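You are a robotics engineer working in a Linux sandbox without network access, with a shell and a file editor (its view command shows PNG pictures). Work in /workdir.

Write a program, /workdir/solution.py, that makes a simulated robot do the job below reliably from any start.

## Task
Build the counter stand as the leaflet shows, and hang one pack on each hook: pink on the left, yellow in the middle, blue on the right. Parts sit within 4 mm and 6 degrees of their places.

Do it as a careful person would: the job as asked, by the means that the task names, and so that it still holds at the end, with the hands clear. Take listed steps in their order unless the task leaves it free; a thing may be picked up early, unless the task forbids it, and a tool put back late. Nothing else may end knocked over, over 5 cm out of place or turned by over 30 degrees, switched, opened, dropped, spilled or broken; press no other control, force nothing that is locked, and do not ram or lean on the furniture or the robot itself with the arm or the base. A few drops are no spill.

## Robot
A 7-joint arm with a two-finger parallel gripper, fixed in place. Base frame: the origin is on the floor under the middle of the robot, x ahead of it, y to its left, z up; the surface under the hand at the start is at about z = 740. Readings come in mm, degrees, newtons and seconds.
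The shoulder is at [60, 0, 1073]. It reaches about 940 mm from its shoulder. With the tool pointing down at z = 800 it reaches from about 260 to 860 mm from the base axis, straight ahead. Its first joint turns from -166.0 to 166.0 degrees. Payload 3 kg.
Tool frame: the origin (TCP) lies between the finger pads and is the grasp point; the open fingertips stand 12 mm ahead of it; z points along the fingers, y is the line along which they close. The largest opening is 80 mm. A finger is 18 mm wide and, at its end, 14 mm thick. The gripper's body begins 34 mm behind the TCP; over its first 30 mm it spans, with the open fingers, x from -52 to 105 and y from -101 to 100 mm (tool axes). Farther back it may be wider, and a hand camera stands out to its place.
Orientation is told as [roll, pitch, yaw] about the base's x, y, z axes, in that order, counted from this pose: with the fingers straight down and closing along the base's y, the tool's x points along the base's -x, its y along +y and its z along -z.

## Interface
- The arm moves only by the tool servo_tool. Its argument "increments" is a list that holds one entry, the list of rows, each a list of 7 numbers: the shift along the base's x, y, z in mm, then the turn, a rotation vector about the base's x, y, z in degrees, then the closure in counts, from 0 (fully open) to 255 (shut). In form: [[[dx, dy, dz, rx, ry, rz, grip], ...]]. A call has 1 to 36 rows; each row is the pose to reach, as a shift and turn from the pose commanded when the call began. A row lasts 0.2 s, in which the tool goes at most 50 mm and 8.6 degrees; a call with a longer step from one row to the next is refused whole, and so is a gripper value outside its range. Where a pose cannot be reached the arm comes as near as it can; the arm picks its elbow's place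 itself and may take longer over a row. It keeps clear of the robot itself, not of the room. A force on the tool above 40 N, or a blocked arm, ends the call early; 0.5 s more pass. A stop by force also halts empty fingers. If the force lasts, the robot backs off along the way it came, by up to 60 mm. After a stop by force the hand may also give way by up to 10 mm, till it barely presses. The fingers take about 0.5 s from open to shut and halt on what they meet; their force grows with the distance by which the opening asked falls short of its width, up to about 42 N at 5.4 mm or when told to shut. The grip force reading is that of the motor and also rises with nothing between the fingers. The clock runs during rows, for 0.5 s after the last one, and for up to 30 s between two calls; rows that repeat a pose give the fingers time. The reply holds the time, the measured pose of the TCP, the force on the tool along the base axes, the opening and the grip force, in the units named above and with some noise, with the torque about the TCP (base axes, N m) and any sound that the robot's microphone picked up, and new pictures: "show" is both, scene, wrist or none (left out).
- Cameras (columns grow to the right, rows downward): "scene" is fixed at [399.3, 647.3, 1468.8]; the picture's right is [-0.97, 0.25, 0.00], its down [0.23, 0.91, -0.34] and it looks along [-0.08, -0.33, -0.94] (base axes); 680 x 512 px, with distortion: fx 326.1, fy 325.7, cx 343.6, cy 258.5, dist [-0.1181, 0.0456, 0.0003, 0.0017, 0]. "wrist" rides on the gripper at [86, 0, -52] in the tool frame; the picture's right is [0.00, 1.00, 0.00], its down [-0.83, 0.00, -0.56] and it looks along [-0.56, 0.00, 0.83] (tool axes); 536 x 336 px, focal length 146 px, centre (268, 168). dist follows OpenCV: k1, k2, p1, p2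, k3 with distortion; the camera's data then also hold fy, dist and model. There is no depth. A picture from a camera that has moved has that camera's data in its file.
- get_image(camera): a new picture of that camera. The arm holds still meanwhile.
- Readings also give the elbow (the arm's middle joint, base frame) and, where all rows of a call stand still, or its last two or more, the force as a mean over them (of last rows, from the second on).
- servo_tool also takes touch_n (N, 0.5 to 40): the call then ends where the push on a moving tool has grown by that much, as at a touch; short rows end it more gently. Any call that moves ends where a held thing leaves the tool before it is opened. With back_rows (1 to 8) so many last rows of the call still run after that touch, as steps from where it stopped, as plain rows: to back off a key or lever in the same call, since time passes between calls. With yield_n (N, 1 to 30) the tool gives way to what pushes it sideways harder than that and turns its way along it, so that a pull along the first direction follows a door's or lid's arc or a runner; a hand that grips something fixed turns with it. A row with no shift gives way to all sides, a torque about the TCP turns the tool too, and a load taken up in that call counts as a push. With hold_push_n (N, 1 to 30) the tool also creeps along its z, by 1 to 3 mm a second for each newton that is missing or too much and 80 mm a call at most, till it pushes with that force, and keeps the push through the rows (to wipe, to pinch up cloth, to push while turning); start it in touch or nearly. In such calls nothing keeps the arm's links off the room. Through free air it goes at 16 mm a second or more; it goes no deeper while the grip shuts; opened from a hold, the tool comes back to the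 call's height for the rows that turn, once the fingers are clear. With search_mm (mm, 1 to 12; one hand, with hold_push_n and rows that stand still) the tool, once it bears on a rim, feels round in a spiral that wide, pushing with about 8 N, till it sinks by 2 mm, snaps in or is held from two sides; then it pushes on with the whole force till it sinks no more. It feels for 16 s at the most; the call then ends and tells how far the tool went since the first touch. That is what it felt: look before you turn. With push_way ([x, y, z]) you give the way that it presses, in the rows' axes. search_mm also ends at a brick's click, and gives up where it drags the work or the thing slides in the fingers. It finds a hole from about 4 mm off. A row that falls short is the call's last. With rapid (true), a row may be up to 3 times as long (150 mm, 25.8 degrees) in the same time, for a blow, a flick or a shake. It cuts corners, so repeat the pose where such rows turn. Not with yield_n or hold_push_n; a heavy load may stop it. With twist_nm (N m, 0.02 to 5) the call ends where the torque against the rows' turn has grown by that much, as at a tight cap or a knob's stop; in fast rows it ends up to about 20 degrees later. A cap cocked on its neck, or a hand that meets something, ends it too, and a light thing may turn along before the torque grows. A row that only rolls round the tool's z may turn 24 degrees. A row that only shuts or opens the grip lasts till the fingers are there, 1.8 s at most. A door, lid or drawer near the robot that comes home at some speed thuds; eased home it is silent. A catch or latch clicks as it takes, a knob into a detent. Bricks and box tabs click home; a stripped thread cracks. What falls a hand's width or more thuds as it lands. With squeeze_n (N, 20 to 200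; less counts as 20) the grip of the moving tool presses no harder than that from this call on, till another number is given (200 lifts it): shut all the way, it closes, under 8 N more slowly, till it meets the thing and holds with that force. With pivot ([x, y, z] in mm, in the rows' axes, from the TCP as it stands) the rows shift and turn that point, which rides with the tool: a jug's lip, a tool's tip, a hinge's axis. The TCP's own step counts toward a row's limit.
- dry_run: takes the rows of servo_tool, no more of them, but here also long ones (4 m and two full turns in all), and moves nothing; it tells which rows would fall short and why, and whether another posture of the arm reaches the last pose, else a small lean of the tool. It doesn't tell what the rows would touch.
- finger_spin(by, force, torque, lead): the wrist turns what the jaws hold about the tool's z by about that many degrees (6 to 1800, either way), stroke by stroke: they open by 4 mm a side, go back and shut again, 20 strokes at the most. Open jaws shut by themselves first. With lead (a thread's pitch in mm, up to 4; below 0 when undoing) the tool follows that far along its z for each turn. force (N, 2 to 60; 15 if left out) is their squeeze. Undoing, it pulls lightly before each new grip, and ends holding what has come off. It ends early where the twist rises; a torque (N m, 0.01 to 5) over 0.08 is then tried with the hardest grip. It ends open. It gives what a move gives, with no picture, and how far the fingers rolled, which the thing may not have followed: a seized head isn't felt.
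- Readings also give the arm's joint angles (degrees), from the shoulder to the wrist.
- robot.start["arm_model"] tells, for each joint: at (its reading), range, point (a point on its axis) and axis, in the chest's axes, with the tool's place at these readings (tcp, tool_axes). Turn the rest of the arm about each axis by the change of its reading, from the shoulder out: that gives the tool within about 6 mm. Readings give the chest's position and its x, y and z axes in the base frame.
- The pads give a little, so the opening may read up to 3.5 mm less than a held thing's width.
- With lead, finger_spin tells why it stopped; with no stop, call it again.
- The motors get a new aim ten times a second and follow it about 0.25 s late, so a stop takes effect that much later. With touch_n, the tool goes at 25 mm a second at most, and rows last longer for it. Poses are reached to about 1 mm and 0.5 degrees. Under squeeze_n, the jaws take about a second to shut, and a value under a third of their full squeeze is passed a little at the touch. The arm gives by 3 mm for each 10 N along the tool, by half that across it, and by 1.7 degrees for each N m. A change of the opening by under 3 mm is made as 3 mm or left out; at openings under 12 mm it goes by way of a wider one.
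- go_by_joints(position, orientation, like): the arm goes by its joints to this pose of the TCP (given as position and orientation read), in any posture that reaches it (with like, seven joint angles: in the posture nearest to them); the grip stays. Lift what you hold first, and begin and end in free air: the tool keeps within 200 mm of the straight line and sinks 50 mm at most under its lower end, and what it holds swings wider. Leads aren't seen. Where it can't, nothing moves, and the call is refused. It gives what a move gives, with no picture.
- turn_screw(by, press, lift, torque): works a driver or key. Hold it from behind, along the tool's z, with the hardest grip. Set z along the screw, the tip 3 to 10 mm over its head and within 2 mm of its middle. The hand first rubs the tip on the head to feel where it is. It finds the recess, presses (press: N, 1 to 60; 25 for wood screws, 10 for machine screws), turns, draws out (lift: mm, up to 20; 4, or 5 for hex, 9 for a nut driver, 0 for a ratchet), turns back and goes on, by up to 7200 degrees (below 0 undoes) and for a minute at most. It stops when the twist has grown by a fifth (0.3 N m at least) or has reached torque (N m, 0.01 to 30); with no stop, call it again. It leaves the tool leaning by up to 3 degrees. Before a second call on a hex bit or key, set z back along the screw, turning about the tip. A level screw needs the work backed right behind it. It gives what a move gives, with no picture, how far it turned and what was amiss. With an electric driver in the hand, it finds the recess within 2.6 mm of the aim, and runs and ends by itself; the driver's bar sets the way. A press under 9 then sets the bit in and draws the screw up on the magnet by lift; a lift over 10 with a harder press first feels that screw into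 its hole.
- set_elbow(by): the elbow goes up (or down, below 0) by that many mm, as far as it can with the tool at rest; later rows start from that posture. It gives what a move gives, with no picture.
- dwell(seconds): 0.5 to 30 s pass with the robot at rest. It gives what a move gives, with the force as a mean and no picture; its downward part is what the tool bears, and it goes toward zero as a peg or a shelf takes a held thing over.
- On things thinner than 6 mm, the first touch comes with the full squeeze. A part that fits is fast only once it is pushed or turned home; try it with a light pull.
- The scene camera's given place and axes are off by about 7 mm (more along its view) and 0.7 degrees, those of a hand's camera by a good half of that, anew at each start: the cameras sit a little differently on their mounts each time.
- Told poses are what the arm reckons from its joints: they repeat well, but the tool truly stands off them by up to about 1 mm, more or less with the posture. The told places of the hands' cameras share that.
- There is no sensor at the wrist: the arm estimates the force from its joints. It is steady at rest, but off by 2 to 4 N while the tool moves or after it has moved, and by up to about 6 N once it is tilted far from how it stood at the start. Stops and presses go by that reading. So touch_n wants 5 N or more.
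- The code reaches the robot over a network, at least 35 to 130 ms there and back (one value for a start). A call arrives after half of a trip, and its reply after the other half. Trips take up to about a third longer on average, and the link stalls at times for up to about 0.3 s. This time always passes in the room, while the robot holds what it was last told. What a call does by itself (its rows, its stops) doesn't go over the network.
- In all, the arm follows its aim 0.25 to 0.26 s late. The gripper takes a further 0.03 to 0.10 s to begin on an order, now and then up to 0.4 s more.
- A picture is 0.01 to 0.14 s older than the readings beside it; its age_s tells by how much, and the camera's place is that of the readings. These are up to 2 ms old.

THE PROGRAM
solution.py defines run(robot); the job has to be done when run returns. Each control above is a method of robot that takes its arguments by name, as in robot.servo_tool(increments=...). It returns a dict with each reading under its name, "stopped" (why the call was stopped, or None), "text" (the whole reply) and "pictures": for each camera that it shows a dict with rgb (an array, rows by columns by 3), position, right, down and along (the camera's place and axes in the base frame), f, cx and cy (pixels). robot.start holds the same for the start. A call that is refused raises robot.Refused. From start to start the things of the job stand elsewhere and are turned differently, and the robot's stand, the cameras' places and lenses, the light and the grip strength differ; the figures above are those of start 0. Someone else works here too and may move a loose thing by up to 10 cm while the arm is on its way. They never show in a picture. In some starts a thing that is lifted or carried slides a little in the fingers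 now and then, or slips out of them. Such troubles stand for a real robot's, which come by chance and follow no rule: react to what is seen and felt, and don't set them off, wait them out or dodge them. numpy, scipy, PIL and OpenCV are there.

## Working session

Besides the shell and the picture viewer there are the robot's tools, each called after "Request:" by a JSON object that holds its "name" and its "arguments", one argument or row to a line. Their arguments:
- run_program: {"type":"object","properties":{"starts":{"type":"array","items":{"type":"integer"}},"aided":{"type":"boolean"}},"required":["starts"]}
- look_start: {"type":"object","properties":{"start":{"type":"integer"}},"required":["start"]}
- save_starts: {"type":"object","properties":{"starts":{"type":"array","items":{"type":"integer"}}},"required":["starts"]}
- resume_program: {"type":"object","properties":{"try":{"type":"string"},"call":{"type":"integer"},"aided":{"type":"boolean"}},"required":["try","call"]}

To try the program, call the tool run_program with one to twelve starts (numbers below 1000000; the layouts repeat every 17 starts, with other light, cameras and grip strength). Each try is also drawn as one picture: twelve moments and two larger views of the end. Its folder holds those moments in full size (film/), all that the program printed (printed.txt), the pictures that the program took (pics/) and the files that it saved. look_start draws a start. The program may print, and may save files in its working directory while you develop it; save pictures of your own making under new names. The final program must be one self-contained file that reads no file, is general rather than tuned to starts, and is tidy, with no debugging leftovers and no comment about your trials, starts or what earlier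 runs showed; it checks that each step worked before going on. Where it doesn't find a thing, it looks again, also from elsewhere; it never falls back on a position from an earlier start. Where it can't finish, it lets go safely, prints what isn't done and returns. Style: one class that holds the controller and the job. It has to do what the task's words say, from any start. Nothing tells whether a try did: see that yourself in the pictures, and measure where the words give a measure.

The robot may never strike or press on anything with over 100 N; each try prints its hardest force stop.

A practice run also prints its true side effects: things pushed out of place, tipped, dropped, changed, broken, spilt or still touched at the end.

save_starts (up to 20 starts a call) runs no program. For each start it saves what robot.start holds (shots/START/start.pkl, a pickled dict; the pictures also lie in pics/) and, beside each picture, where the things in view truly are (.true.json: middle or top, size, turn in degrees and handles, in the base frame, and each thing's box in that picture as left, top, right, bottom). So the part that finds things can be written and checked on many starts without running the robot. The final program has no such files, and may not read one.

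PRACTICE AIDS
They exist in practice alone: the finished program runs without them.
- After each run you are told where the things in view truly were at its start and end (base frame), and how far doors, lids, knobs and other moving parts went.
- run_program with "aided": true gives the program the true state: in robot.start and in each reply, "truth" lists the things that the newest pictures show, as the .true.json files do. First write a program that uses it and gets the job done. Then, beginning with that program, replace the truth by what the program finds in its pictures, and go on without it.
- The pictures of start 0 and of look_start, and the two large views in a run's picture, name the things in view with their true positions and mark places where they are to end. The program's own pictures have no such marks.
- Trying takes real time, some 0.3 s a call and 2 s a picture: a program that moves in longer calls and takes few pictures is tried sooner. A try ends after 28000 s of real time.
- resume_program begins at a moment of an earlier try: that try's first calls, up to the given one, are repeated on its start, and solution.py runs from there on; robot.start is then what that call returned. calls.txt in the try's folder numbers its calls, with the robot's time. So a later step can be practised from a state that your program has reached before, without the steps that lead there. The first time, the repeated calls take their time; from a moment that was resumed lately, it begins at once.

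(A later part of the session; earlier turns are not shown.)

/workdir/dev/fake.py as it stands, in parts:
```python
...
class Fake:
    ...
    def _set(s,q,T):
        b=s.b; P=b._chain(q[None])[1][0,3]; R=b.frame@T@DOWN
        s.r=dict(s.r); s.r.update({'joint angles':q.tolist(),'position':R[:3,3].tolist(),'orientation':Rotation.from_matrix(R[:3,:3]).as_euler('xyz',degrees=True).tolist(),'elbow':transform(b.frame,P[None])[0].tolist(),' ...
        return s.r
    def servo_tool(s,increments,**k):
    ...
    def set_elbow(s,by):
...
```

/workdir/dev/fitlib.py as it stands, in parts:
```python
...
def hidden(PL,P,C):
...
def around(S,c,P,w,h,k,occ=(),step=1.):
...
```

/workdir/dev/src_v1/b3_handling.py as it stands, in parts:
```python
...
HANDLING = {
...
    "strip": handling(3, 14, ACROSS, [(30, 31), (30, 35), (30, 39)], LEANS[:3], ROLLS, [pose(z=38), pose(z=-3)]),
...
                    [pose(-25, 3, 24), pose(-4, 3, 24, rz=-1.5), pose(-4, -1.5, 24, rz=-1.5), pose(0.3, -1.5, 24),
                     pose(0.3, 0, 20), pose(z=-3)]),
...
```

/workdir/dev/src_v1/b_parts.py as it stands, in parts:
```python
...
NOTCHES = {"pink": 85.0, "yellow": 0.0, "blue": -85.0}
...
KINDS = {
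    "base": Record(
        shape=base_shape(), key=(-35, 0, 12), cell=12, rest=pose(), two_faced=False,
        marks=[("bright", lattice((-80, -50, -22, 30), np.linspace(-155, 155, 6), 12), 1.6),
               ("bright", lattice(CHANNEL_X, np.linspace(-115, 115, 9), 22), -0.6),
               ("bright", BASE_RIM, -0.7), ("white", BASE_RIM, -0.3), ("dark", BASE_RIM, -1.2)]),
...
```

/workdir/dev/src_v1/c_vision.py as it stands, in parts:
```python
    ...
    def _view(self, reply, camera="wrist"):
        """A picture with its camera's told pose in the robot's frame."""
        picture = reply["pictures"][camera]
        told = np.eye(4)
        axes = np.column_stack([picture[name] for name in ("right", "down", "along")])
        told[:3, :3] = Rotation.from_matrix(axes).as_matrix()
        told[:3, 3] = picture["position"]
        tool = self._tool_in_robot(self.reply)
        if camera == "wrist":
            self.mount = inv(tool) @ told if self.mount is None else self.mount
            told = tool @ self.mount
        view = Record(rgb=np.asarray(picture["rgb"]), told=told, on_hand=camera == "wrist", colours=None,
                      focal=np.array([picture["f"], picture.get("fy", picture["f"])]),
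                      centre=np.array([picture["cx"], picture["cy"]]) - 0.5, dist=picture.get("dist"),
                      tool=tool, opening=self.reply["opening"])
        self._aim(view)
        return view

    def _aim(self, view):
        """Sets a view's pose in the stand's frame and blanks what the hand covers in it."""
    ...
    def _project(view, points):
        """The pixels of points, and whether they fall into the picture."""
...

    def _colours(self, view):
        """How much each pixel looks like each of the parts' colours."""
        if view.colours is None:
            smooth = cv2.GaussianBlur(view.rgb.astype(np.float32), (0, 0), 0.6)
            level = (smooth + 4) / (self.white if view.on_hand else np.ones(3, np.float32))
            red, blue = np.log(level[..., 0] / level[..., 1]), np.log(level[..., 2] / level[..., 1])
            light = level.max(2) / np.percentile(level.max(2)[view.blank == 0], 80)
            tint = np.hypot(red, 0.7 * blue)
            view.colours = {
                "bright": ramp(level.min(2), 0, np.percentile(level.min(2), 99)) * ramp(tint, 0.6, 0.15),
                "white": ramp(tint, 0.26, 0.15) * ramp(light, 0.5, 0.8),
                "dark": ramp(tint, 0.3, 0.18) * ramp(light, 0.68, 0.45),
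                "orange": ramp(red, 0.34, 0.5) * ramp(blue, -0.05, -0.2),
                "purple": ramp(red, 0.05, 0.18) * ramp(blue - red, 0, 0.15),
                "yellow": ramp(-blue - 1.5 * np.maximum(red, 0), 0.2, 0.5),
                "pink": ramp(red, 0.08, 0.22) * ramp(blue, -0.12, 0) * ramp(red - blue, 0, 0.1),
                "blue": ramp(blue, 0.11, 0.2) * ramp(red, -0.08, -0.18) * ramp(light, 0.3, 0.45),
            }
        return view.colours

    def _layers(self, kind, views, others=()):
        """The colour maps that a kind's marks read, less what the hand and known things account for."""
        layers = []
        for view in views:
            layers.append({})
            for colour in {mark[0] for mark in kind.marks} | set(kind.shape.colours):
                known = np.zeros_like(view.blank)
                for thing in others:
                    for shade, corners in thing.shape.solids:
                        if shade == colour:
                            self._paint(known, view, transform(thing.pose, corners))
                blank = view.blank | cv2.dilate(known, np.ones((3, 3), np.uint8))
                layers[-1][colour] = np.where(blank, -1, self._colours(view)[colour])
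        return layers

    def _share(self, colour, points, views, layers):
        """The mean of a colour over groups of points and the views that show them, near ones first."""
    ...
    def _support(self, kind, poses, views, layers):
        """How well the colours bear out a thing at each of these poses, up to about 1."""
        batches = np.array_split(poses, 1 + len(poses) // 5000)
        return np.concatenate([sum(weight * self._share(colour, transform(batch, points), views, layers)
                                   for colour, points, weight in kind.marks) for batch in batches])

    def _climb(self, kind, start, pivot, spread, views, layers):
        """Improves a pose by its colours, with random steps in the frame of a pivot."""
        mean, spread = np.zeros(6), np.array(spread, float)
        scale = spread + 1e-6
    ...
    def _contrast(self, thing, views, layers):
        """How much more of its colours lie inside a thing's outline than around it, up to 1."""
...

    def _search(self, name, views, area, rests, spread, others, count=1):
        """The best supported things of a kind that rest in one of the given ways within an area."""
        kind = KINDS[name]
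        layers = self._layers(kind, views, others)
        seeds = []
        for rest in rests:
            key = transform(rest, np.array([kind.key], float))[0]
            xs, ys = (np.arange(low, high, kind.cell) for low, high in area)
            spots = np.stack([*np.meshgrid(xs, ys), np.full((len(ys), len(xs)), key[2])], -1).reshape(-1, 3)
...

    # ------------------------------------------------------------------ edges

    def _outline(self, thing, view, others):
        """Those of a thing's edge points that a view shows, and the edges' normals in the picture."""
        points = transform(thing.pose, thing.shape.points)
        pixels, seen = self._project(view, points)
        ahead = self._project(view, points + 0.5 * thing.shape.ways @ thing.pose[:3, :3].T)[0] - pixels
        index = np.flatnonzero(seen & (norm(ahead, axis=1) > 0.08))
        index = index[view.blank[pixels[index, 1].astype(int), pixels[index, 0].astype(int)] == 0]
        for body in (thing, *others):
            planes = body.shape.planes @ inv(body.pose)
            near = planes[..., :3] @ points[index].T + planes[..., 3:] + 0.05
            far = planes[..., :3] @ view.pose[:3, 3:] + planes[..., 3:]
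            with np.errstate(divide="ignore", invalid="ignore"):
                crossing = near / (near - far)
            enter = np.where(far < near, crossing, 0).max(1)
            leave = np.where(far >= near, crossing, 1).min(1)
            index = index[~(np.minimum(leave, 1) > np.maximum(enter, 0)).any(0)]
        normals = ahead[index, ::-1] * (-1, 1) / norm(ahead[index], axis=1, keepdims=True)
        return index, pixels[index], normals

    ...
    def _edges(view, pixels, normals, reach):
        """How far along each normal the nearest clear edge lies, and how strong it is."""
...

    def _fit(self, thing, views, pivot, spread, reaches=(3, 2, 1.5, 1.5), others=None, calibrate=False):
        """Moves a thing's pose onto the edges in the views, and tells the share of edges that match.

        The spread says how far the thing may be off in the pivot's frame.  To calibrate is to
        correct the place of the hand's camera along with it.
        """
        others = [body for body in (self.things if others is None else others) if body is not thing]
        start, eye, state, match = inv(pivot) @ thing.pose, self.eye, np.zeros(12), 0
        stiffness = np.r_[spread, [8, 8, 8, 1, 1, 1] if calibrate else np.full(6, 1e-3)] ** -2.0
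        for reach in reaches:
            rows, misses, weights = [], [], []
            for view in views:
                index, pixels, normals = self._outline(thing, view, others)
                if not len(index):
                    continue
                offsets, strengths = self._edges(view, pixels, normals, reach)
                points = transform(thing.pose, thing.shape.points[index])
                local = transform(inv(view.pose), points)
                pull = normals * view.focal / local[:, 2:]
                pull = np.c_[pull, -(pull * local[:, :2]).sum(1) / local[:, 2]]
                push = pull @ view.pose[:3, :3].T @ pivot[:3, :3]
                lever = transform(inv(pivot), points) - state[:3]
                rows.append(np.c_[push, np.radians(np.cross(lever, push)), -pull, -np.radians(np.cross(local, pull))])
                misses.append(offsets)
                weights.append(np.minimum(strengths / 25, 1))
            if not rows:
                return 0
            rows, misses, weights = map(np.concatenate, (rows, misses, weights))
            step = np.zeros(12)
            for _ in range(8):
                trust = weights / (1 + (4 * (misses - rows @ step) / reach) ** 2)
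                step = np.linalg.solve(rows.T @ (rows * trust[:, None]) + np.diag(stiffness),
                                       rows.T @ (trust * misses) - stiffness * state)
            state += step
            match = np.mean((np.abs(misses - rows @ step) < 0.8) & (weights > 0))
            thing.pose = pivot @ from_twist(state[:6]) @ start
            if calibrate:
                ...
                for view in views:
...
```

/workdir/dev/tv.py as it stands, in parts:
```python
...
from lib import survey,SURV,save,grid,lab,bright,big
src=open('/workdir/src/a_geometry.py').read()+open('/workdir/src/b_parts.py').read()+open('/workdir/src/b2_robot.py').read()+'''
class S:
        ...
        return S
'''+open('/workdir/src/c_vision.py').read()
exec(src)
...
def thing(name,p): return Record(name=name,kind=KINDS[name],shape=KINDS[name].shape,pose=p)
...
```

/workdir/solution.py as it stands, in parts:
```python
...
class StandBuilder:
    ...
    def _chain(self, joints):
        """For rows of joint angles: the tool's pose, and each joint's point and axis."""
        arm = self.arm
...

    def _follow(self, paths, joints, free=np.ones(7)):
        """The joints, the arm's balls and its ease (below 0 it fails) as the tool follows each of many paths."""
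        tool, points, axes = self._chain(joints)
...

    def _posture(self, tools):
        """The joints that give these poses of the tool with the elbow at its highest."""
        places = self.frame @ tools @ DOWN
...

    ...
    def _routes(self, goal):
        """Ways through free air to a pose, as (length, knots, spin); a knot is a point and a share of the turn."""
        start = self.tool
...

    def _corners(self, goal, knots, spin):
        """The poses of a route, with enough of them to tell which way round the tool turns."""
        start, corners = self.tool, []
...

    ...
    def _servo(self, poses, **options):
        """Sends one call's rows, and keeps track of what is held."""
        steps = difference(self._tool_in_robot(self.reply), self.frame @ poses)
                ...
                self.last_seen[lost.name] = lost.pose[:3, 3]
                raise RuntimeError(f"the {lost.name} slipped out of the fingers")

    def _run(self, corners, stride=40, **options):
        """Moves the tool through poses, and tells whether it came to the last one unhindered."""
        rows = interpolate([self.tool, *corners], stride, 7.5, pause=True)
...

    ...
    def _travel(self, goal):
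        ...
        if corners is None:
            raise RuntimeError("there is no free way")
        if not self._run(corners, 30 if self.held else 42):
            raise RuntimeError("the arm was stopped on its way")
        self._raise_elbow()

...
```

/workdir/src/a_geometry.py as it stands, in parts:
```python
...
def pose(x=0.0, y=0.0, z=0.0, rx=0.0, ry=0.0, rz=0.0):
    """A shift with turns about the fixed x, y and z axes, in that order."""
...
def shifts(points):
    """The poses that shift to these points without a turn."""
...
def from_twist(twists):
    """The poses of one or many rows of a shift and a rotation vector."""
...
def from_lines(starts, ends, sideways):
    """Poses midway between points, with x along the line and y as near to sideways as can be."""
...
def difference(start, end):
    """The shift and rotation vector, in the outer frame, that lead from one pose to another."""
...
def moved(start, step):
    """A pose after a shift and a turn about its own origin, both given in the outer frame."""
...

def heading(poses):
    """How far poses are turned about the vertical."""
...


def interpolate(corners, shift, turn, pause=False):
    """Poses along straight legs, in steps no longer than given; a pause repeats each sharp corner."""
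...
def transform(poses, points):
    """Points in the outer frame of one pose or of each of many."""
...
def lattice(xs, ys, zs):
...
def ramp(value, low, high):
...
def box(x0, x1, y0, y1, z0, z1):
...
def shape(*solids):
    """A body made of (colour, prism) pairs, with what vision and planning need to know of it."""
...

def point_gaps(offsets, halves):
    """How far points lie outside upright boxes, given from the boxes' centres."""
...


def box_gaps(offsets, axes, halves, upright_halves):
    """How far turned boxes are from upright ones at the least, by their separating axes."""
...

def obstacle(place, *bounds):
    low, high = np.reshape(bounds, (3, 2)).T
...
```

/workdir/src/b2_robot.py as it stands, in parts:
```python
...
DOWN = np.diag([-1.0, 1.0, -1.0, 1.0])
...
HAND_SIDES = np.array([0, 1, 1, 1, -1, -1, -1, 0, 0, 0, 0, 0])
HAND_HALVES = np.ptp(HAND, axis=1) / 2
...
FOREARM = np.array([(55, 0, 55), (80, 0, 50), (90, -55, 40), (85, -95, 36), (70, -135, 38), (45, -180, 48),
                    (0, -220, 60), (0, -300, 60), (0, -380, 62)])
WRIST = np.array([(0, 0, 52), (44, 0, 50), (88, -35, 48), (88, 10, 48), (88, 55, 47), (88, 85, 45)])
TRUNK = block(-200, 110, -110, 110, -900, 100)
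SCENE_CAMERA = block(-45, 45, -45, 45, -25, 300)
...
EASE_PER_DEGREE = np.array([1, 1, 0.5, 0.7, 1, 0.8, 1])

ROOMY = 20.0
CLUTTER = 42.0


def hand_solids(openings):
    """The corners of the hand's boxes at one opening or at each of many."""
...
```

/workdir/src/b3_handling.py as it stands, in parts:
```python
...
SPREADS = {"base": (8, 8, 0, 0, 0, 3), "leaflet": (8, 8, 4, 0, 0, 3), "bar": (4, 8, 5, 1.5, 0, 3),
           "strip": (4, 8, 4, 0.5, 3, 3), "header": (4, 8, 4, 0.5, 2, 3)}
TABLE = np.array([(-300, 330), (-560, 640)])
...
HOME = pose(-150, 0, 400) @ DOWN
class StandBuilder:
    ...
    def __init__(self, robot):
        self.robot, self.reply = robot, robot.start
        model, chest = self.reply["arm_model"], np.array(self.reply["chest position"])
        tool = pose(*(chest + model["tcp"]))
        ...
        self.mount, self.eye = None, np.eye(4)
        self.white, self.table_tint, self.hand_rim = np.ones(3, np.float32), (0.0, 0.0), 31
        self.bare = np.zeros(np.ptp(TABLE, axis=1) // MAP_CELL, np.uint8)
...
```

```bash
cd /workdir; grep -n -A22 '^HANDLING' dev/src_v1/b*handling.py dev/src_v1/b2*.py 2>/dev/null | cut -d- -f3- | cut -c1-150 | head -30
python3 - <<'E'
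import re
p='/workdir/src/a_geometry.py'; s=open(p).read()
i=s.index('def obstacle(')
s=s[:i]+'''def hidden(points, eye, body):
    """Whether a body stands between the eye and each point."""
    planes = body.shape.planes @ inv(body.pose)
    near = planes[..., :3] @ points.T + planes[..., 3:] + 0.05
    far = planes[..., :3] @ eye[:, None] + planes[..., 3:]
    with np.errstate(divide="ignore", invalid="ignore"):
        crossing = near / (near - far)
    enter = np.where(far < near, crossing, 0).max(1)
    leave = np.where(far >= near, crossing, 1).min(1)
    return (np.minimum(leave, 1) > np.maximum(enter, 0)).any(0)


def overlap(thing, other):
    """The share of a thing's edges that lie in or close by another thing."""
    points = transform(inv(other.pose) @ thing.pose, thing.shape.points)
    outside = np.abs(points[:, None] - other.shape.centres) - other.shape.halves
    return np.mean(outside.max(2).min(1) < 6)


def middle_of(thing):
    return thing.pose @ shifts(thing.shape.middle)


QUARTER_TURNS = from_twist(np.pad(Rotation.create_group("O").as_rotvec(degrees=True), ((0, 0), (3, 0))))

'''
s=s.replace('''def point_gaps(''','''def block(*bounds):
    """The shape of a plain obstacle."""
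    return shape(("clear", box(*bounds)))


def point_gaps(''')
s=s.replace('''def heading(''','''def around(goal, steps):
    """The poses that lie off a goal by these steps, taken along the outer frame's axes."""
    return moved(goal, difference(np.eye(4), np.array(steps)))


def heading(''')
open(p,'w').write(s)
p='/workdir/src/b_parts.py'; s=open(p).read()
s+='''
# What holds a part that stands ready, in that part's frame.
HOLDERS = {"upright": block(-13, 13, -15, 15, -8, 29), "hook": block(-4, 4, -20, 20, -40, 0),
           **dict.fromkeys(NOTCHES, block(-6, 6, -38, 38, -8, 12))}
'''
open(p,'w').write(s)
E
cd dev; OMP_NUM_THREADS=1 python3 - <<'E'
import time; t=time.time()
exec(''.join(open(f'/workdir/src/{n}.py').read() for n in ['a_geometry','b_parts','b2_robot','b3_handling']))
print(time.time()-t,{k:(len(v.usual),len(v.grasps)) for k,v in HANDLING.items()})
E
grep -h -m1 SURVEY ../runs/013*/log.txt | cut -c1-200 | head -4; head -c 700 ../runs/013_start2/calls.txt
```

```text
dev/src_v1/b3_handling.py:20:HANDLING = {
    "upright": handling(20, 44, (0,), [(0, 266)], (-25, -15, -35, 0), (0,), [pose(z=46), pose(z=-4.5)]),
    "strip": handling(3, 14, ACROSS, [(30, 31), (30, 35), (30, 39)], LEANS[:3], ROLLS, [pose(z=38), pose(z=-3)]),
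    "bar": handling(8, 24, ACROSS, [(0, 14), *itertools.product((22, -22, 55, -55), (17, 23.5))], LEANS[:5], ROLLS,
                    [pose(-25, 3, 24), pose(-4, 3, 24, rz=-1.5), pose(-4, -1.5, 24, rz=-1.5), pose(0.3, -1.5, 24),
                     pose(0.3, 0, 20), pose(z=-3)]),
    "hook": handling(15.1, 31, ACROSS, [(0, 14)], LEANS, (0,),
                     [pose(-2, 0, 36), pose(-2, 0, 13), pose(0.3, 0, 13), pose(z=-3)]),
    "header": handling(3, 20, ACROSS, [(0, 58), (30, 58)], LEANS[:5], (0,), [pose(z=40), pose(z=-3)]),
    **dict.fromkeys(NOTCHES, handling(2.2, 18, ACROSS, [(-21, 92.5)], LEANS[:7], (0,),
                                      [pose(x=-42, z=32), pose(x=-40, z=5.3), pose(z=5.3), pose(z=0.7)])),
}
SET_DOWN = [pose(z=45), pose(z=-3)]
COUNTS = {"leaflet": 1, "header": 1, "strip": 1, "bar": 2, "upright": 2, "pink": 2, "yellow": 2, "blue": 2, "hook": 6}
SPREADS = {"leaflet": (8, 8, 0, 0, 0, 3), "bar": (4, 8, 5, 1.5, 0, 3), "strip": (4, 8, 4, 0.5, 3, 3),
           "header": (4, 8, 4, 0.5, 2, 3)}
TABLE = ((-300, 330), (-560, 640))
HOVER = pose(z=52)


class StandBuilder:
    """Finds the parts with the cameras, and puts them together in the leaflet's order."""

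0.7076849937438965 {'upright': (4, 194), 'strip': (18, 202), 'bar': (90, 306), 'hook': (26, 88), 'header': (20, 176), 'pink': (14, 94), 'yellow': (14, 94), 'blue': (14, 94)}
SURVEY frame [453.3 382.7 742.   -0.2   0.2  44.9] eye [ 1.8 -2.8 -7.7  0.5  0.   0.2] white [0.9599999785423279, 1.0, 1.0099999904632568] cpu 13
SURVEY frame [524.2 382.5 740.8   0.   -0.   45. ] eye [ 3.   1.6  3.5 -0.3 -0.1  0.1] white [0.9900000095367432, 1.0, 0.9399999976158142] cpu 14
SURVEY frame [524.2 311.  740.    0.    0.   45. ] eye [ 0.5  2.1  7.5  0.2  0.2 -0. ] white [0.9900000095367432, 1.0, 0.9800000190734863] cpu 13
SURVEY frame [595.5 382.6 741.3   0.1  -0.1  45. ] eye [ 1.5  2.7  2.2 -0.  -0.2  0.1] white [0.9800000190734863, 1.0, 0.9599999785423279] cpu 13
1 3.5 s servo_tool
2 3.6 s get_image
3 5.8 s servo_tool
4 6.8 s set_elbow
5 6.9 s get_image
6 10.9 s servo_tool
7 12.0 s set_elbow
8 12.1 s get_image
9 14.3 s servo_tool
10 15.6 s set_elbow
11 15.7 s get_image
12 20.8 s servo_tool
13 20.9 s get_image
14 24.8 s servo_tool
15 24.8 s get_image
16 28.7 s servo_tool
17 28.7 s get_image
18 36.1 s servo_tool
19 37.0 s set_elbow
20 37.1 s get_image
21 50.9 s servo_tool
22 50.9 s get_image
23 54.1 s servo_tool
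24 55.4 s servo_tool
25 58.3 s servo_tool
26 63.1 s servo_tool
27 63.2 s get_image
28 64.3 s servo_tool
29 67.4 s servo_tool
30 68.8 s servo_tool
31 71.6 s servo_tool
32 71.7 s get_image
33 75.4 s servo_tool
34 76.3 s set_elbow
35 76.4 s get_im
```

```bash
cd /workdir; python3 - <<'E'
p='/workdir/src/c_vision.py'; s=open(p).read()
def sub(a,b):
    global s
    assert s.count(a)==1,a
    s=s.replace(a,b)
sub('''    def _colours(self, view):
        """How much each pixel looks like each of the parts' colours."""
''','''    def _shade(self, points, views):
        """The median colour in which the views show these points."""
        shades = []
        for view in views:
            pixels, seen = self._project(view, points)
            shades.extend(view.rgb[tuple(pixels[seen, ::-1].astype(int).T)])
        return (np.median(shades, 0) + 4).astype(np.float32)

    def _colours(self, view):
        """How much each pixel looks like each of the colours that matter."""
''')
sub('''                "orange": ramp(red''','''                "table": ramp(np.hypot(red - self.table_tint[0], blue - self.table_tint[2]), 0.2, 0.1),
                "orange": ramp(red''')
sub('''    def _layers(self, kind, views, others=()):
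        """The colour maps that a kind's marks read, less what the hand and known things account for."""
        layers = []
''','''    def _others(self, thing=None):
        """The things whose places are known, but for one."""
        return [other for other in self.things if other.sure and other is not thing]

    def _layers(self, kind, views, others=()):
        """The colour maps that a kind's marks read, less what the hand and known things account for."""
        layers = []
''')
i=s.index('    def _search(self'); j=s.index('    # ------------------------------------------------------------------ edges')
s=s[:i]+'''    def _standing_seeds(self, kind, views, layers, area):
        """Poses in which a thing may stand ready within an area."""
        key = transform(kind.rest, np.array([kind.key], float))[0]
        spots = lattice(*(np.arange(low, high, kind.cell) for low, high in area), key[2])
        shares = self._share(kind.marks[0][0], spots[:, None], views, layers)
        order = np.argsort(-shares)[:4000 // len(views)]
        turns = np.array([pose(rz=yaw) @ pose(*-key) @ kind.rest for yaw in range(0, 360, 6)])
        return (shifts(spots[order[shares[order] > 0.2]])[:, None] @ turns).reshape(-1, 4, 4)

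    def _cloud(self, colour, views, layers):
        """Points over the table that show a colour from all sides; large patches don't crowd out small ones."""
        points = []
        for view, layer in zip(views, layers):
            patches = (layer[colour] > 0.5).astype(np.float32)
            odds = (patches / (cv2.blur(patches, (31, 31)) + 0.05)).ravel().astype(float) + 1e-9
            rows, columns = np.unravel_index(self.random.choice(odds.size, 12000, p=odds / odds.sum()), patches.shape)
            rays = np.c_[(np.c_[columns, rows] - view.centre) / view.focal, np.ones(len(rows))] @ view.pose[:3, :3].T
            drops = view.pose[2, 3] - 320 * self.random.random(len(rays)) ** 3
            points.append(view.pose[:3, 3] + rays * (drops / np.maximum(-rays[:, 2], 0.01))[:, None])
        points = np.concatenate(points)
        points = points[((points[:, :2] > TABLE[:, 0]) & (points[:, :2] < TABLE[:, 1])).all(1)]
        shares = self._share(colour, points[:, None], views, layers)
        witnesses = sum(self._project(view, points)[1] for view in views)
        odds = np.where(witnesses > 1, shares ** 5, 0) + 1e-12
        return points[self.random.choice(len(points), 1200, p=odds / odds.sum())]

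    def _fallen_seeds(self, kind, views, layers):
        """Poses of any tilt that bring pairs of a thing's marks onto pairs of points of their colour."""
        seeds = []
        for colour in kind.shape.colours:
            marks = np.vstack([points for shade, points, weight in kind.marks if shade == colour and weight > 0])
            cloud = self._cloud(colour, views, layers)
            own, seen = (points[self.random.integers(len(points), size=(2, 600000))] for points in (marks, cloud))
            spans = norm(own[0] - own[1], axis=1), norm(seen[0] - seen[1], axis=1)
            pairs = np.flatnonzero((np.abs(spans[0] - spans[1]) < 3) & (spans[0] > kind.shape.size.max() / 4))[:12000]
            ups = QUARTER_TURNS[self.random.integers(24, size=len(pairs)), :3, 2]
            ups = ups + self.random.standard_normal(ups.shape) * self.random.choice((0.02, 0.5), (len(ups), 1))
            seeds.append(from_lines(*seen[:, pairs], (1e-6, 0, 1)) @ inv(from_lines(*own[:, pairs], ups)))
        return np.concatenate(seeds)

    def _refine(self, name, seeds, count, spread, views, layers):
        """Things fitted from the best supported of the seeds that differ."""
        kind, others, guesses = KINDS[name], self._others(), []
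        if not len(seeds):
            return guesses
        scores = self._support(kind, seeds, views, layers)
        pivots = seeds @ shifts(kind.shape.middle)
        while len(guesses) < count and scores.max() > 0.15:
            best = scores.argmax()
            support, found = self._climb(kind, seeds[best], pivots[best], spread, views, layers)
            thing = new_thing(name, found, views)
            self._fit(thing, views, middle_of(thing), np.add(spread, 0.3))
            thing.score = (support + self._match(thing, views) + 2 * self._contrast(thing, views, layers)) / 4
            if all(overlap(thing, other) < 0.7 for other in others if other.name == name):
                guesses.append(thing)
            likeness = (seeds[:, :3, :3] * seeds[best, :3, :3]).sum(1)
            if kind.two_faced:
                likeness[:, :2] = np.abs(likeness[:, :2])
            scores[(likeness.sum(1) > 2.7) & (norm(pivots - pivots[best], axis=(1, 2)) < 5 * kind.cell)] = -1
            scores -= 0.01
        return guesses

    @staticmethod
    def _best_apart(guesses):
        """The guesses in the order of their scores, less those that overlap a better one."""
        found = []
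        for thing in sorted(guesses, key=lambda guess: -guess.score):
            if all(overlap(thing, other) < 0.25 for other in found):
                found.append(thing)
        return found

    def _find_standing(self, name, views, area, count=1):
        """The likeliest things of a kind that stand ready and are not known yet."""
        layers = self._layers(KINDS[name], views, self._others())
        seeds = self._standing_seeds(KINDS[name], views, layers, area)
        spread = SPREADS.get(name, (3, 3, 1, 0, 0, 4))
        return self._best_apart(self._refine(name, seeds, 3 * count + 2, spread, views, layers))[:count]

    def _find_fallen(self, name, views):
        """The likeliest things of a kind that lie or lean in any way and are not known yet."""
        kind = KINDS[name]
        layers = self._layers(kind, views, self._others())
        levers = np.sqrt((kind.shape.size ** 2).sum() - kind.shape.size ** 2) / 2
        spread = np.r_[5, 5, 5, np.minimum(np.degrees(7 / levers), 14)]
        guesses = self._refine(name, self._fallen_seeds(kind, views, layers), 8, spread, views, layers)
        for best in self._best_apart(guesses)[:1]:
            turned = middle_of(best) @ QUARTER_TURNS @ shifts(-kind.shape.middle)
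            guesses += self._refine(name, turned, 8, spread, views, layers)
        return self._best_apart(guesses)

'''+s[j:]
sub('''        for body in (thing, *others):
            planes = body.shape.planes @ inv(body.pose)
            near = planes[..., :3] @ points[index].T + planes[..., 3:] + 0.05
            far = planes[..., :3] @ view.pose[:3, 3:] + planes[..., 3:]
            with np.errstate(divide="ignore", invalid="ignore"):
                crossing = near / (near - far)
            enter = np.where(far < near, crossing, 0).max(1)
            leave = np.where(far >= near, crossing, 1).min(1)
            index = index[~(np.minimum(leave, 1) > np.maximum(enter, 0)).any(0)]
''','''        for body in (thing, *self._others(thing)):
            index = index[~hidden(points[index], view.pose[:3, 3], body)]
''')
sub('def _outline(self, thing, view, others):','def _outline(self, thing, view):')
sub('''    def _fit(self, thing, views, pivot, spread, reaches=(3, 2, 1.5, 1.5), others=None, calibrate=False):
        """Moves a thing's pose onto the edges in the views, and tells the share of edges that match.
''','''    def _match(self, thing, views):
        """The share of a thing's edges that the views show in its colours; a half if it is out of sight."""
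        hits = [0.5] * 8
        for view in views:
            index, pixels, normals = self._outline(thing, view)
            if len(index):
                offsets, strengths = self._edges(view, pixels, normals, 1.5)
                own = np.max([self._colours(view)[colour] for colour in thing.shape.colours], 0)
                own = cv2.dilate(own, np.ones((5, 5), np.uint8))[tuple(np.round(pixels[:, ::-1]).astype(int).T)]
                hits.extend(own * (np.abs(offsets) < 0.9) * (strengths > 0))
        return np.mean(hits)

    def _fit(self, thing, views, pivot, spread, reaches=(3, 2, 1.5, 1.5), calibrate=False):
        """Moves a thing's pose onto the edges in the views.
''')
sub('''        others = [body for body in (self.things if others is None else others) if body is not thing]
        start, eye, state, match = inv(pivot) @ thing.pose, self.eye, np.zeros(12), 0
''','''        start, eye, state = inv(pivot) @ thing.pose, self.eye, np.zeros(12)
''')
sub('self._outline(thing, view, others)\n                if not','self._outline(thing, view)\n                if not')
sub('''                return 0
''','''                return
''')
sub('''            match = np.mean((np.abs(misses - rows @ step) < 0.8) & (weights > 0))
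''','')
sub('''                    self._aim(view)
        return match
''','''                    self._aim(view)
''')
sub('''        """How well the colours bear out a thing at each of these poses, up to about 1."""
        batches = np.array_split(poses, 1 + len(poses) // 5000)
        return np.concatenate([sum(weight * self._share(colour, transform(batch, points), views, layers)
                                   for colour, points, weight in kind.marks) for batch in batches])
''','''        """How well the colours bear out a thing at each of these poses, up to about 1."""
        scores = []
        for batch in np.array_split(poses, 1 + len(poses) // 5000):
            sunk = -(batch[:, 2, :3] @ kind.shape.corners.T).min(1) - batch[:, 2, 3]
            scores.append(sum(weight * self._share(colour, transform(batch, points), views, layers)
                              for colour, points, weight in kind.marks) - np.maximum(sunk - 2, 0) / 40)
        return np.concatenate(scores)
''')
open(p,'w').write(s)

p='/workdir/src/b_parts.py'; s=open(p).read()
s+='''

def new_thing(name, place, views=(), body=None):
    """A thing is sure while its pose is known, and astray once it has left where it stood ready."""
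    kind = KINDS.get(name)
    return Record(name=name, kind=kind, shape=body or kind.shape, pose=place, views=list(views), score=0,
                  sure=True, astray=False)
'''
open(p,'w').write(s)
p='/workdir/src/b3_handling.py'; s=open(p).read()
sub('''np.ones(3, np.float32), (0.0, 0.0), 31''','''np.ones(3, np.float32), np.zeros(3), 31''')
open(p,'w').write(s)
E
cat > /workdir/src/d_motion.py <<'E'

    # ------------------------------------------------------------------ the arm's model

    def _chain(self, joints):
        """For rows of joint angles: the tool's pose, and each joint's point and axis."""
        arm = self.arm
        turns = Rotation.from_rotvec(((joints - arm.zero)[..., None] * arm.axes).reshape(-1, 3), degrees=True)
        links = np.tile(np.eye(4), (len(joints), 8, 1, 1))
        links[:, 0] = inv(self.frame)
        links[:, 1:, :3, :3] = turns.as_matrix().reshape(-1, 7, 3, 3)
        links[:, 1:, :3, 3] = arm.points - (links[:, 1:, :3, :3] @ arm.points[..., None])[..., 0]
        for i in range(1, 8):
            links[:, i] = links[:, i - 1] @ links[:, i]
        points, axes = ((links[:, :7, :3, :3] @ rows[..., None])[..., 0] for rows in (arm.points, arm.axes))
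        return links[:, 7] @ arm.tool, points + links[:, :7, :3, 3], axes

    def _follow(self, paths, joints, free=np.ones(7)):
        """The joints, the arm's balls and its ease (below 0 it fails) as the tool follows each of many paths."""
        tool, points, axes = self._chain(joints)
        record = []
        for targets in paths.swapaxes(0, 1):
            error = difference(tool, targets) * np.repeat([0.001, np.pi / 180], 3)
            effect = np.concatenate([np.cross(axes, tool[:, None, :3, 3] - points) / 1000, axes], 2) * free[:, None]
            step = effect @ np.linalg.solve(effect.swapaxes(1, 2) @ effect + 1e-5 * np.eye(6), error[..., None])
            joints = joints + np.clip(np.degrees(step[..., 0]), -25, 25)
            tool, points, axes = self._chain(joints)
            wrist, along = points[:, None, 4], tool[:, None, :3, 2]
            outwards = np.cross(along, axes[:, None, 5])
            balls = [wrist + FOREARM[:, :1] * axes[:, None, 5] + FOREARM[:, 1:2] * axes[:, None, 4],
                     wrist + WRIST[:, :1] * outwards + WRIST[:, 1:2] * along]
            ease = np.minimum(joints - self.arm.low, self.arm.high - joints) * EASE_PER_DEGREE
            ease = np.minimum(ease.min(1), 25 - 5 * norm(tool[:, :3, 3] - targets[:, :3, 3], axis=1))
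            record.append((joints, np.concatenate(balls, 1), ease))
        return [np.stack(column, 1) for column in zip(*record)]

    def _posture(self, tools):
        """The joints that give these poses of the tool with the elbow at its highest."""
        places = self.frame @ tools @ DOWN
        joints = np.tile(self.arm.zero * (0, 1, 0, 1, 0, 1, 0), (len(tools), 1))
        joints[:, 0] = np.degrees(np.arctan2(places[:, 1, 3], places[:, 0, 3] - self.arm.points[0, 0]))
        joints[:, 6] = joints[:, 0] - heading(places)
        starts = self._chain(joints)[0]
        legs = difference(starts, tools)
        paths = np.array([moved(start, np.outer(np.minimum(np.arange(1, 15) / 12, 1), leg))
                          for start, leg in zip(starts, legs)])
        joints = self._follow(paths, joints, np.array([1, 1, 0, 1, 1, 1, 1]))[0][:, -1]
        middle = (self.arm.low[6] + self.arm.high[6]) / 2
        joints[:, 6] = (joints[:, 6] - middle + 180) % 360 + middle - 180
        return joints

    def _clearance(self, paths, joints, openings, floor, without=None, load=None):
        """The gap that the hand, the arm and a load keep to all else at each step of each path.

        The fingers are to stay above the floor; the rest keeps above the holders' plates as well.
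        """
        count = max(map(len, paths))
        paths = np.array([path[np.minimum(np.arange(count), len(path) - 1)] for path in paths])
        _, balls, ease = self._follow(paths, np.broadcast_to(joints, (len(paths), 7)))
        mounts = shifts(hand_solids(np.broadcast_to(openings, len(paths))).mean(2))
        halves = HAND_HALVES
        if load:
            mounts = np.concatenate([mounts, np.tile(self.grip @ shifts(load.shape.centres), (len(paths), 1, 1, 1))], 1)
            halves = np.vstack([halves, load.shape.halves])
        boxes = (paths[:, :, None] @ mounts[:, None]).reshape(-1, len(halves), 4, 4)
        centres = np.concatenate([boxes[..., :3, 3], balls.reshape(len(boxes), -1, 3)], 1)
        radii = np.r_[norm(halves, axis=1), FOREARM[:, 2] + 4, WRIST[:, 2] + 2]
        depths = np.tile(radii, (len(boxes), 1))
        depths[:, :len(halves)] = (np.abs(boxes[..., 2, :3]) * halves).sum(2)
        floors = np.full(len(radii), max(floor, PLATES))
        floors[np.flatnonzero(HAND_SIDES)] = floor
        gaps = np.minimum(centres[..., 2] - depths - floors, ROOMY)
        fixtures = [Record(shape=body, pose=inv(self.frame) @ shifts(point))
                    for body, point in ((TRUNK, self.arm.points[1]), (SCENE_CAMERA, self.scene_camera))]
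        for body in fixtures + [thing for thing in self.things if thing is not self.held and thing is not without]:
            local = transform(inv(body.pose), centres)
            step, part = np.nonzero(point_gaps(local - body.shape.middle, body.shape.size / 2) - radii < gaps)
            offsets = local[step, part, None] - body.shape.centres
            near = point_gaps(offsets, body.shape.halves) - radii[part, None]
            pair, solid = np.nonzero((near < ROOMY) & (part < len(halves))[:, None])
            axes = body.pose[:3, :3].T @ boxes[step[pair], part[pair], :3, :3]
            near[pair, solid] = box_gaps(offsets[pair, solid], axes, halves[part[pair]], body.shape.halves[solid])
            gaps[step, part] = np.minimum(gaps[step, part], near.min(1))
        return np.minimum(gaps.min(1).reshape(ease.shape), ease)

    def _routes(self, goal):
        """Ways through free air to a pose, as (length, knots, spin); a knot is a point and a share of the turn."""
        start = self.tool
        (ax, ay, az), (bx, by, bz) = start[:3, 3], goal[:3, 3]
        yaw = heading(goal @ inv(start))
        roll = self.reply["joint angles"][6] - self._posture(goal[None])[0, 6]
        spin = yaw + 360 * round((roll - yaw) / 360)
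        turn = abs(spin) + norm(difference(start, pose(rz=-spin) @ goal)[3:])
        routes = []
        heights = [max(az, bz) + rise for rise in (0, 35, 70, 120, 180, 240, 300, 360)]
        lanes = [(ax, bx), (-115, -115), (-165, -165), (-220, -220)]
        for height, (near, far), plumb, shares in itertools.product(
                heights[:2] + [height for height in heights[2:] if height < 480], lanes, (500, 70, 10),
                [(0, 1), (1, 1), (0, 0)]):
            if height - min(az, bz) > plumb or plumb == 500:
                knots = np.array([(ax, ay, az, 0), (ax, ay, min(height, az + plumb), 0), (near, ay, height, shares[0]),
                                  (far, by, height, shares[1]), (bx, by, min(height, bz + plumb), 1), (bx, by, bz, 1)])
                routes.append((norm(np.diff(knots * (1, 1, 1, turn), axis=0), axis=1).sum(), knots, spin))
        return sorted(routes, key=lambda route: route[0])

    def _corners(self, goal, knots, spin):
        """The poses of a route, with enough of them to tell which way round the tool turns."""
        start, corners = self.tool, []
        rest = difference(start, pose(rz=-spin) @ goal)[3:]
        for a, b in zip(knots, knots[1:]):
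            for *point, share in np.linspace(a, b, 2 + int(abs(spin * (b[3] - a[3])) / 60))[1:]:
                corners.append(pose(rz=spin * share) @ moved(start, np.r_[0, 0, 0, rest * share]))
                corners[-1][:3, 3] = point
        return [start, *corners]

    def _plan(self, goal):
        """The poses of a short way to a goal that is tight, if at all, only at its ends; or None."""
        routes, best, least = self._routes(goal), None, np.inf
        while routes and routes[0][0] < least:
            batch, routes = routes[:24], routes[24:]
            corners = [self._corners(goal, knots, spin) for _, knots, spin in batch]
            paths = [interpolate(poses, 20, 7) for poses in corners]
            gaps = self._clearance(paths, self.reply["joint angles"], max(self.opening, self.reply["opening"]),
                                   CLUTTER, load=self.held)
            for (length, _, _), poses, path, gap in zip(batch, corners, paths, gaps):
                gap = gap[:len(path)]
                needed = np.minimum(np.maximum.accumulate(gap), np.maximum.accumulate(gap[::-1])[::-1])
                cost = length + 1.5 * ((ROOMY - gap) ** 2).sum()
                if (gap > np.minimum(needed, 6) - 2).all() and gap[-1] > -25 and cost < least:
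                    best, least = poses[1:], cost
        return best

    # ------------------------------------------------------------------ moving

    @staticmethod
    def _tool_in_robot(reply):
        return pose(*reply["position"], *reply["orientation"]) @ DOWN

    @property
    def tool(self):
        return inv(self.frame) @ self._tool_in_robot(self.reply)

    def _servo(self, poses, **options):
        """Sends one call's rows, and keeps track of what is held."""
        steps = difference(self._tool_in_robot(self.reply), self.frame @ poses)
        closure = round(255 * (1 - self.opening / 80))
        self.reply = self.robot.servo_tool(increments=[[[*step, closure] for step in steps.tolist()]], **options)
        if self.held:
            self.held.pose = self.tool @ self.grip
            if self.reply["opening"] < 0.8:
                lost, self.held = self.held, None
                lost.pose[2, 3] -= transform(lost.pose, lost.shape.corners)[:, 2].min()
                lost.sure = False
                raise RuntimeError(f"the {lost.name} slipped out of the fingers")

    def _run(self, corners, stride, **options):
        """Moves the tool through poses, and tells whether it came to the last one unhindered."""
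        rows = interpolate([self.tool, *corners], stride, 7.5, pause=True)
        rows = np.concatenate([rows[1:], rows[-1:]])
        while len(rows):
            turned = norm(difference(self.tool, rows[:36])[:, 3:], axis=1) > 165
            count = turned.argmax() if turned.any() else len(turned)
            self._servo(rows[:count], **options)
            if self.reply["stopped"] or norm(self.tool[:3, 3] - rows[count - 1, :3, 3]) > 5:
                return False
            rows = rows[count:]
        return True

    def _feel(self, goal, stride=5):
        """Moves slowly, stops at a touch, and tells whether the tool got there or nearly."""
        return self._run([goal], stride, touch_n=8) or norm(self.tool[:3, 3] - goal[:3, 3]) < 2.5

    def _set_opening(self, opening):
        self.opening = opening
        self._servo(np.array([self.tool] * 3))

    def _raise_elbow(self):
        elbow = self._chain(self._posture(self.tool[None]))[1][0, 3]
        if norm(transform(self.frame, elbow[None]) - self.reply["elbow"]) > 35:
            self.reply = self.robot.set_elbow(by=100)

    def _travel(self, goal, detour=True):
        """Goes through free air to a pose, if need be by way of a place high in front of the stand."""
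        corners = self._plan(goal)
        if corners is None and detour:
            self._travel(HOME, detour=False)
            corners = self._plan(goal)
        if corners is None:
            raise RuntimeError("there is no free way")
        if not self._run(corners, 30 if self.held else 42):
            raise RuntimeError("the arm was stopped on its way")
        self._raise_elbow()
E
python3 - <<'E'
p='/workdir/src/b2_robot.py'; s=open(p).read()
s=s.replace('''ROOMY = 20.0
CLUTTER = 42.0
''','''# A gap that is wide enough, the height of the holders' plates, and that of all that may lie unseen.
ROOMY = 20.0
PLATES = 8.0
CLUTTER = 42.0
''')
open(p,'w').write(s)
E
```

```text
(no output)
```

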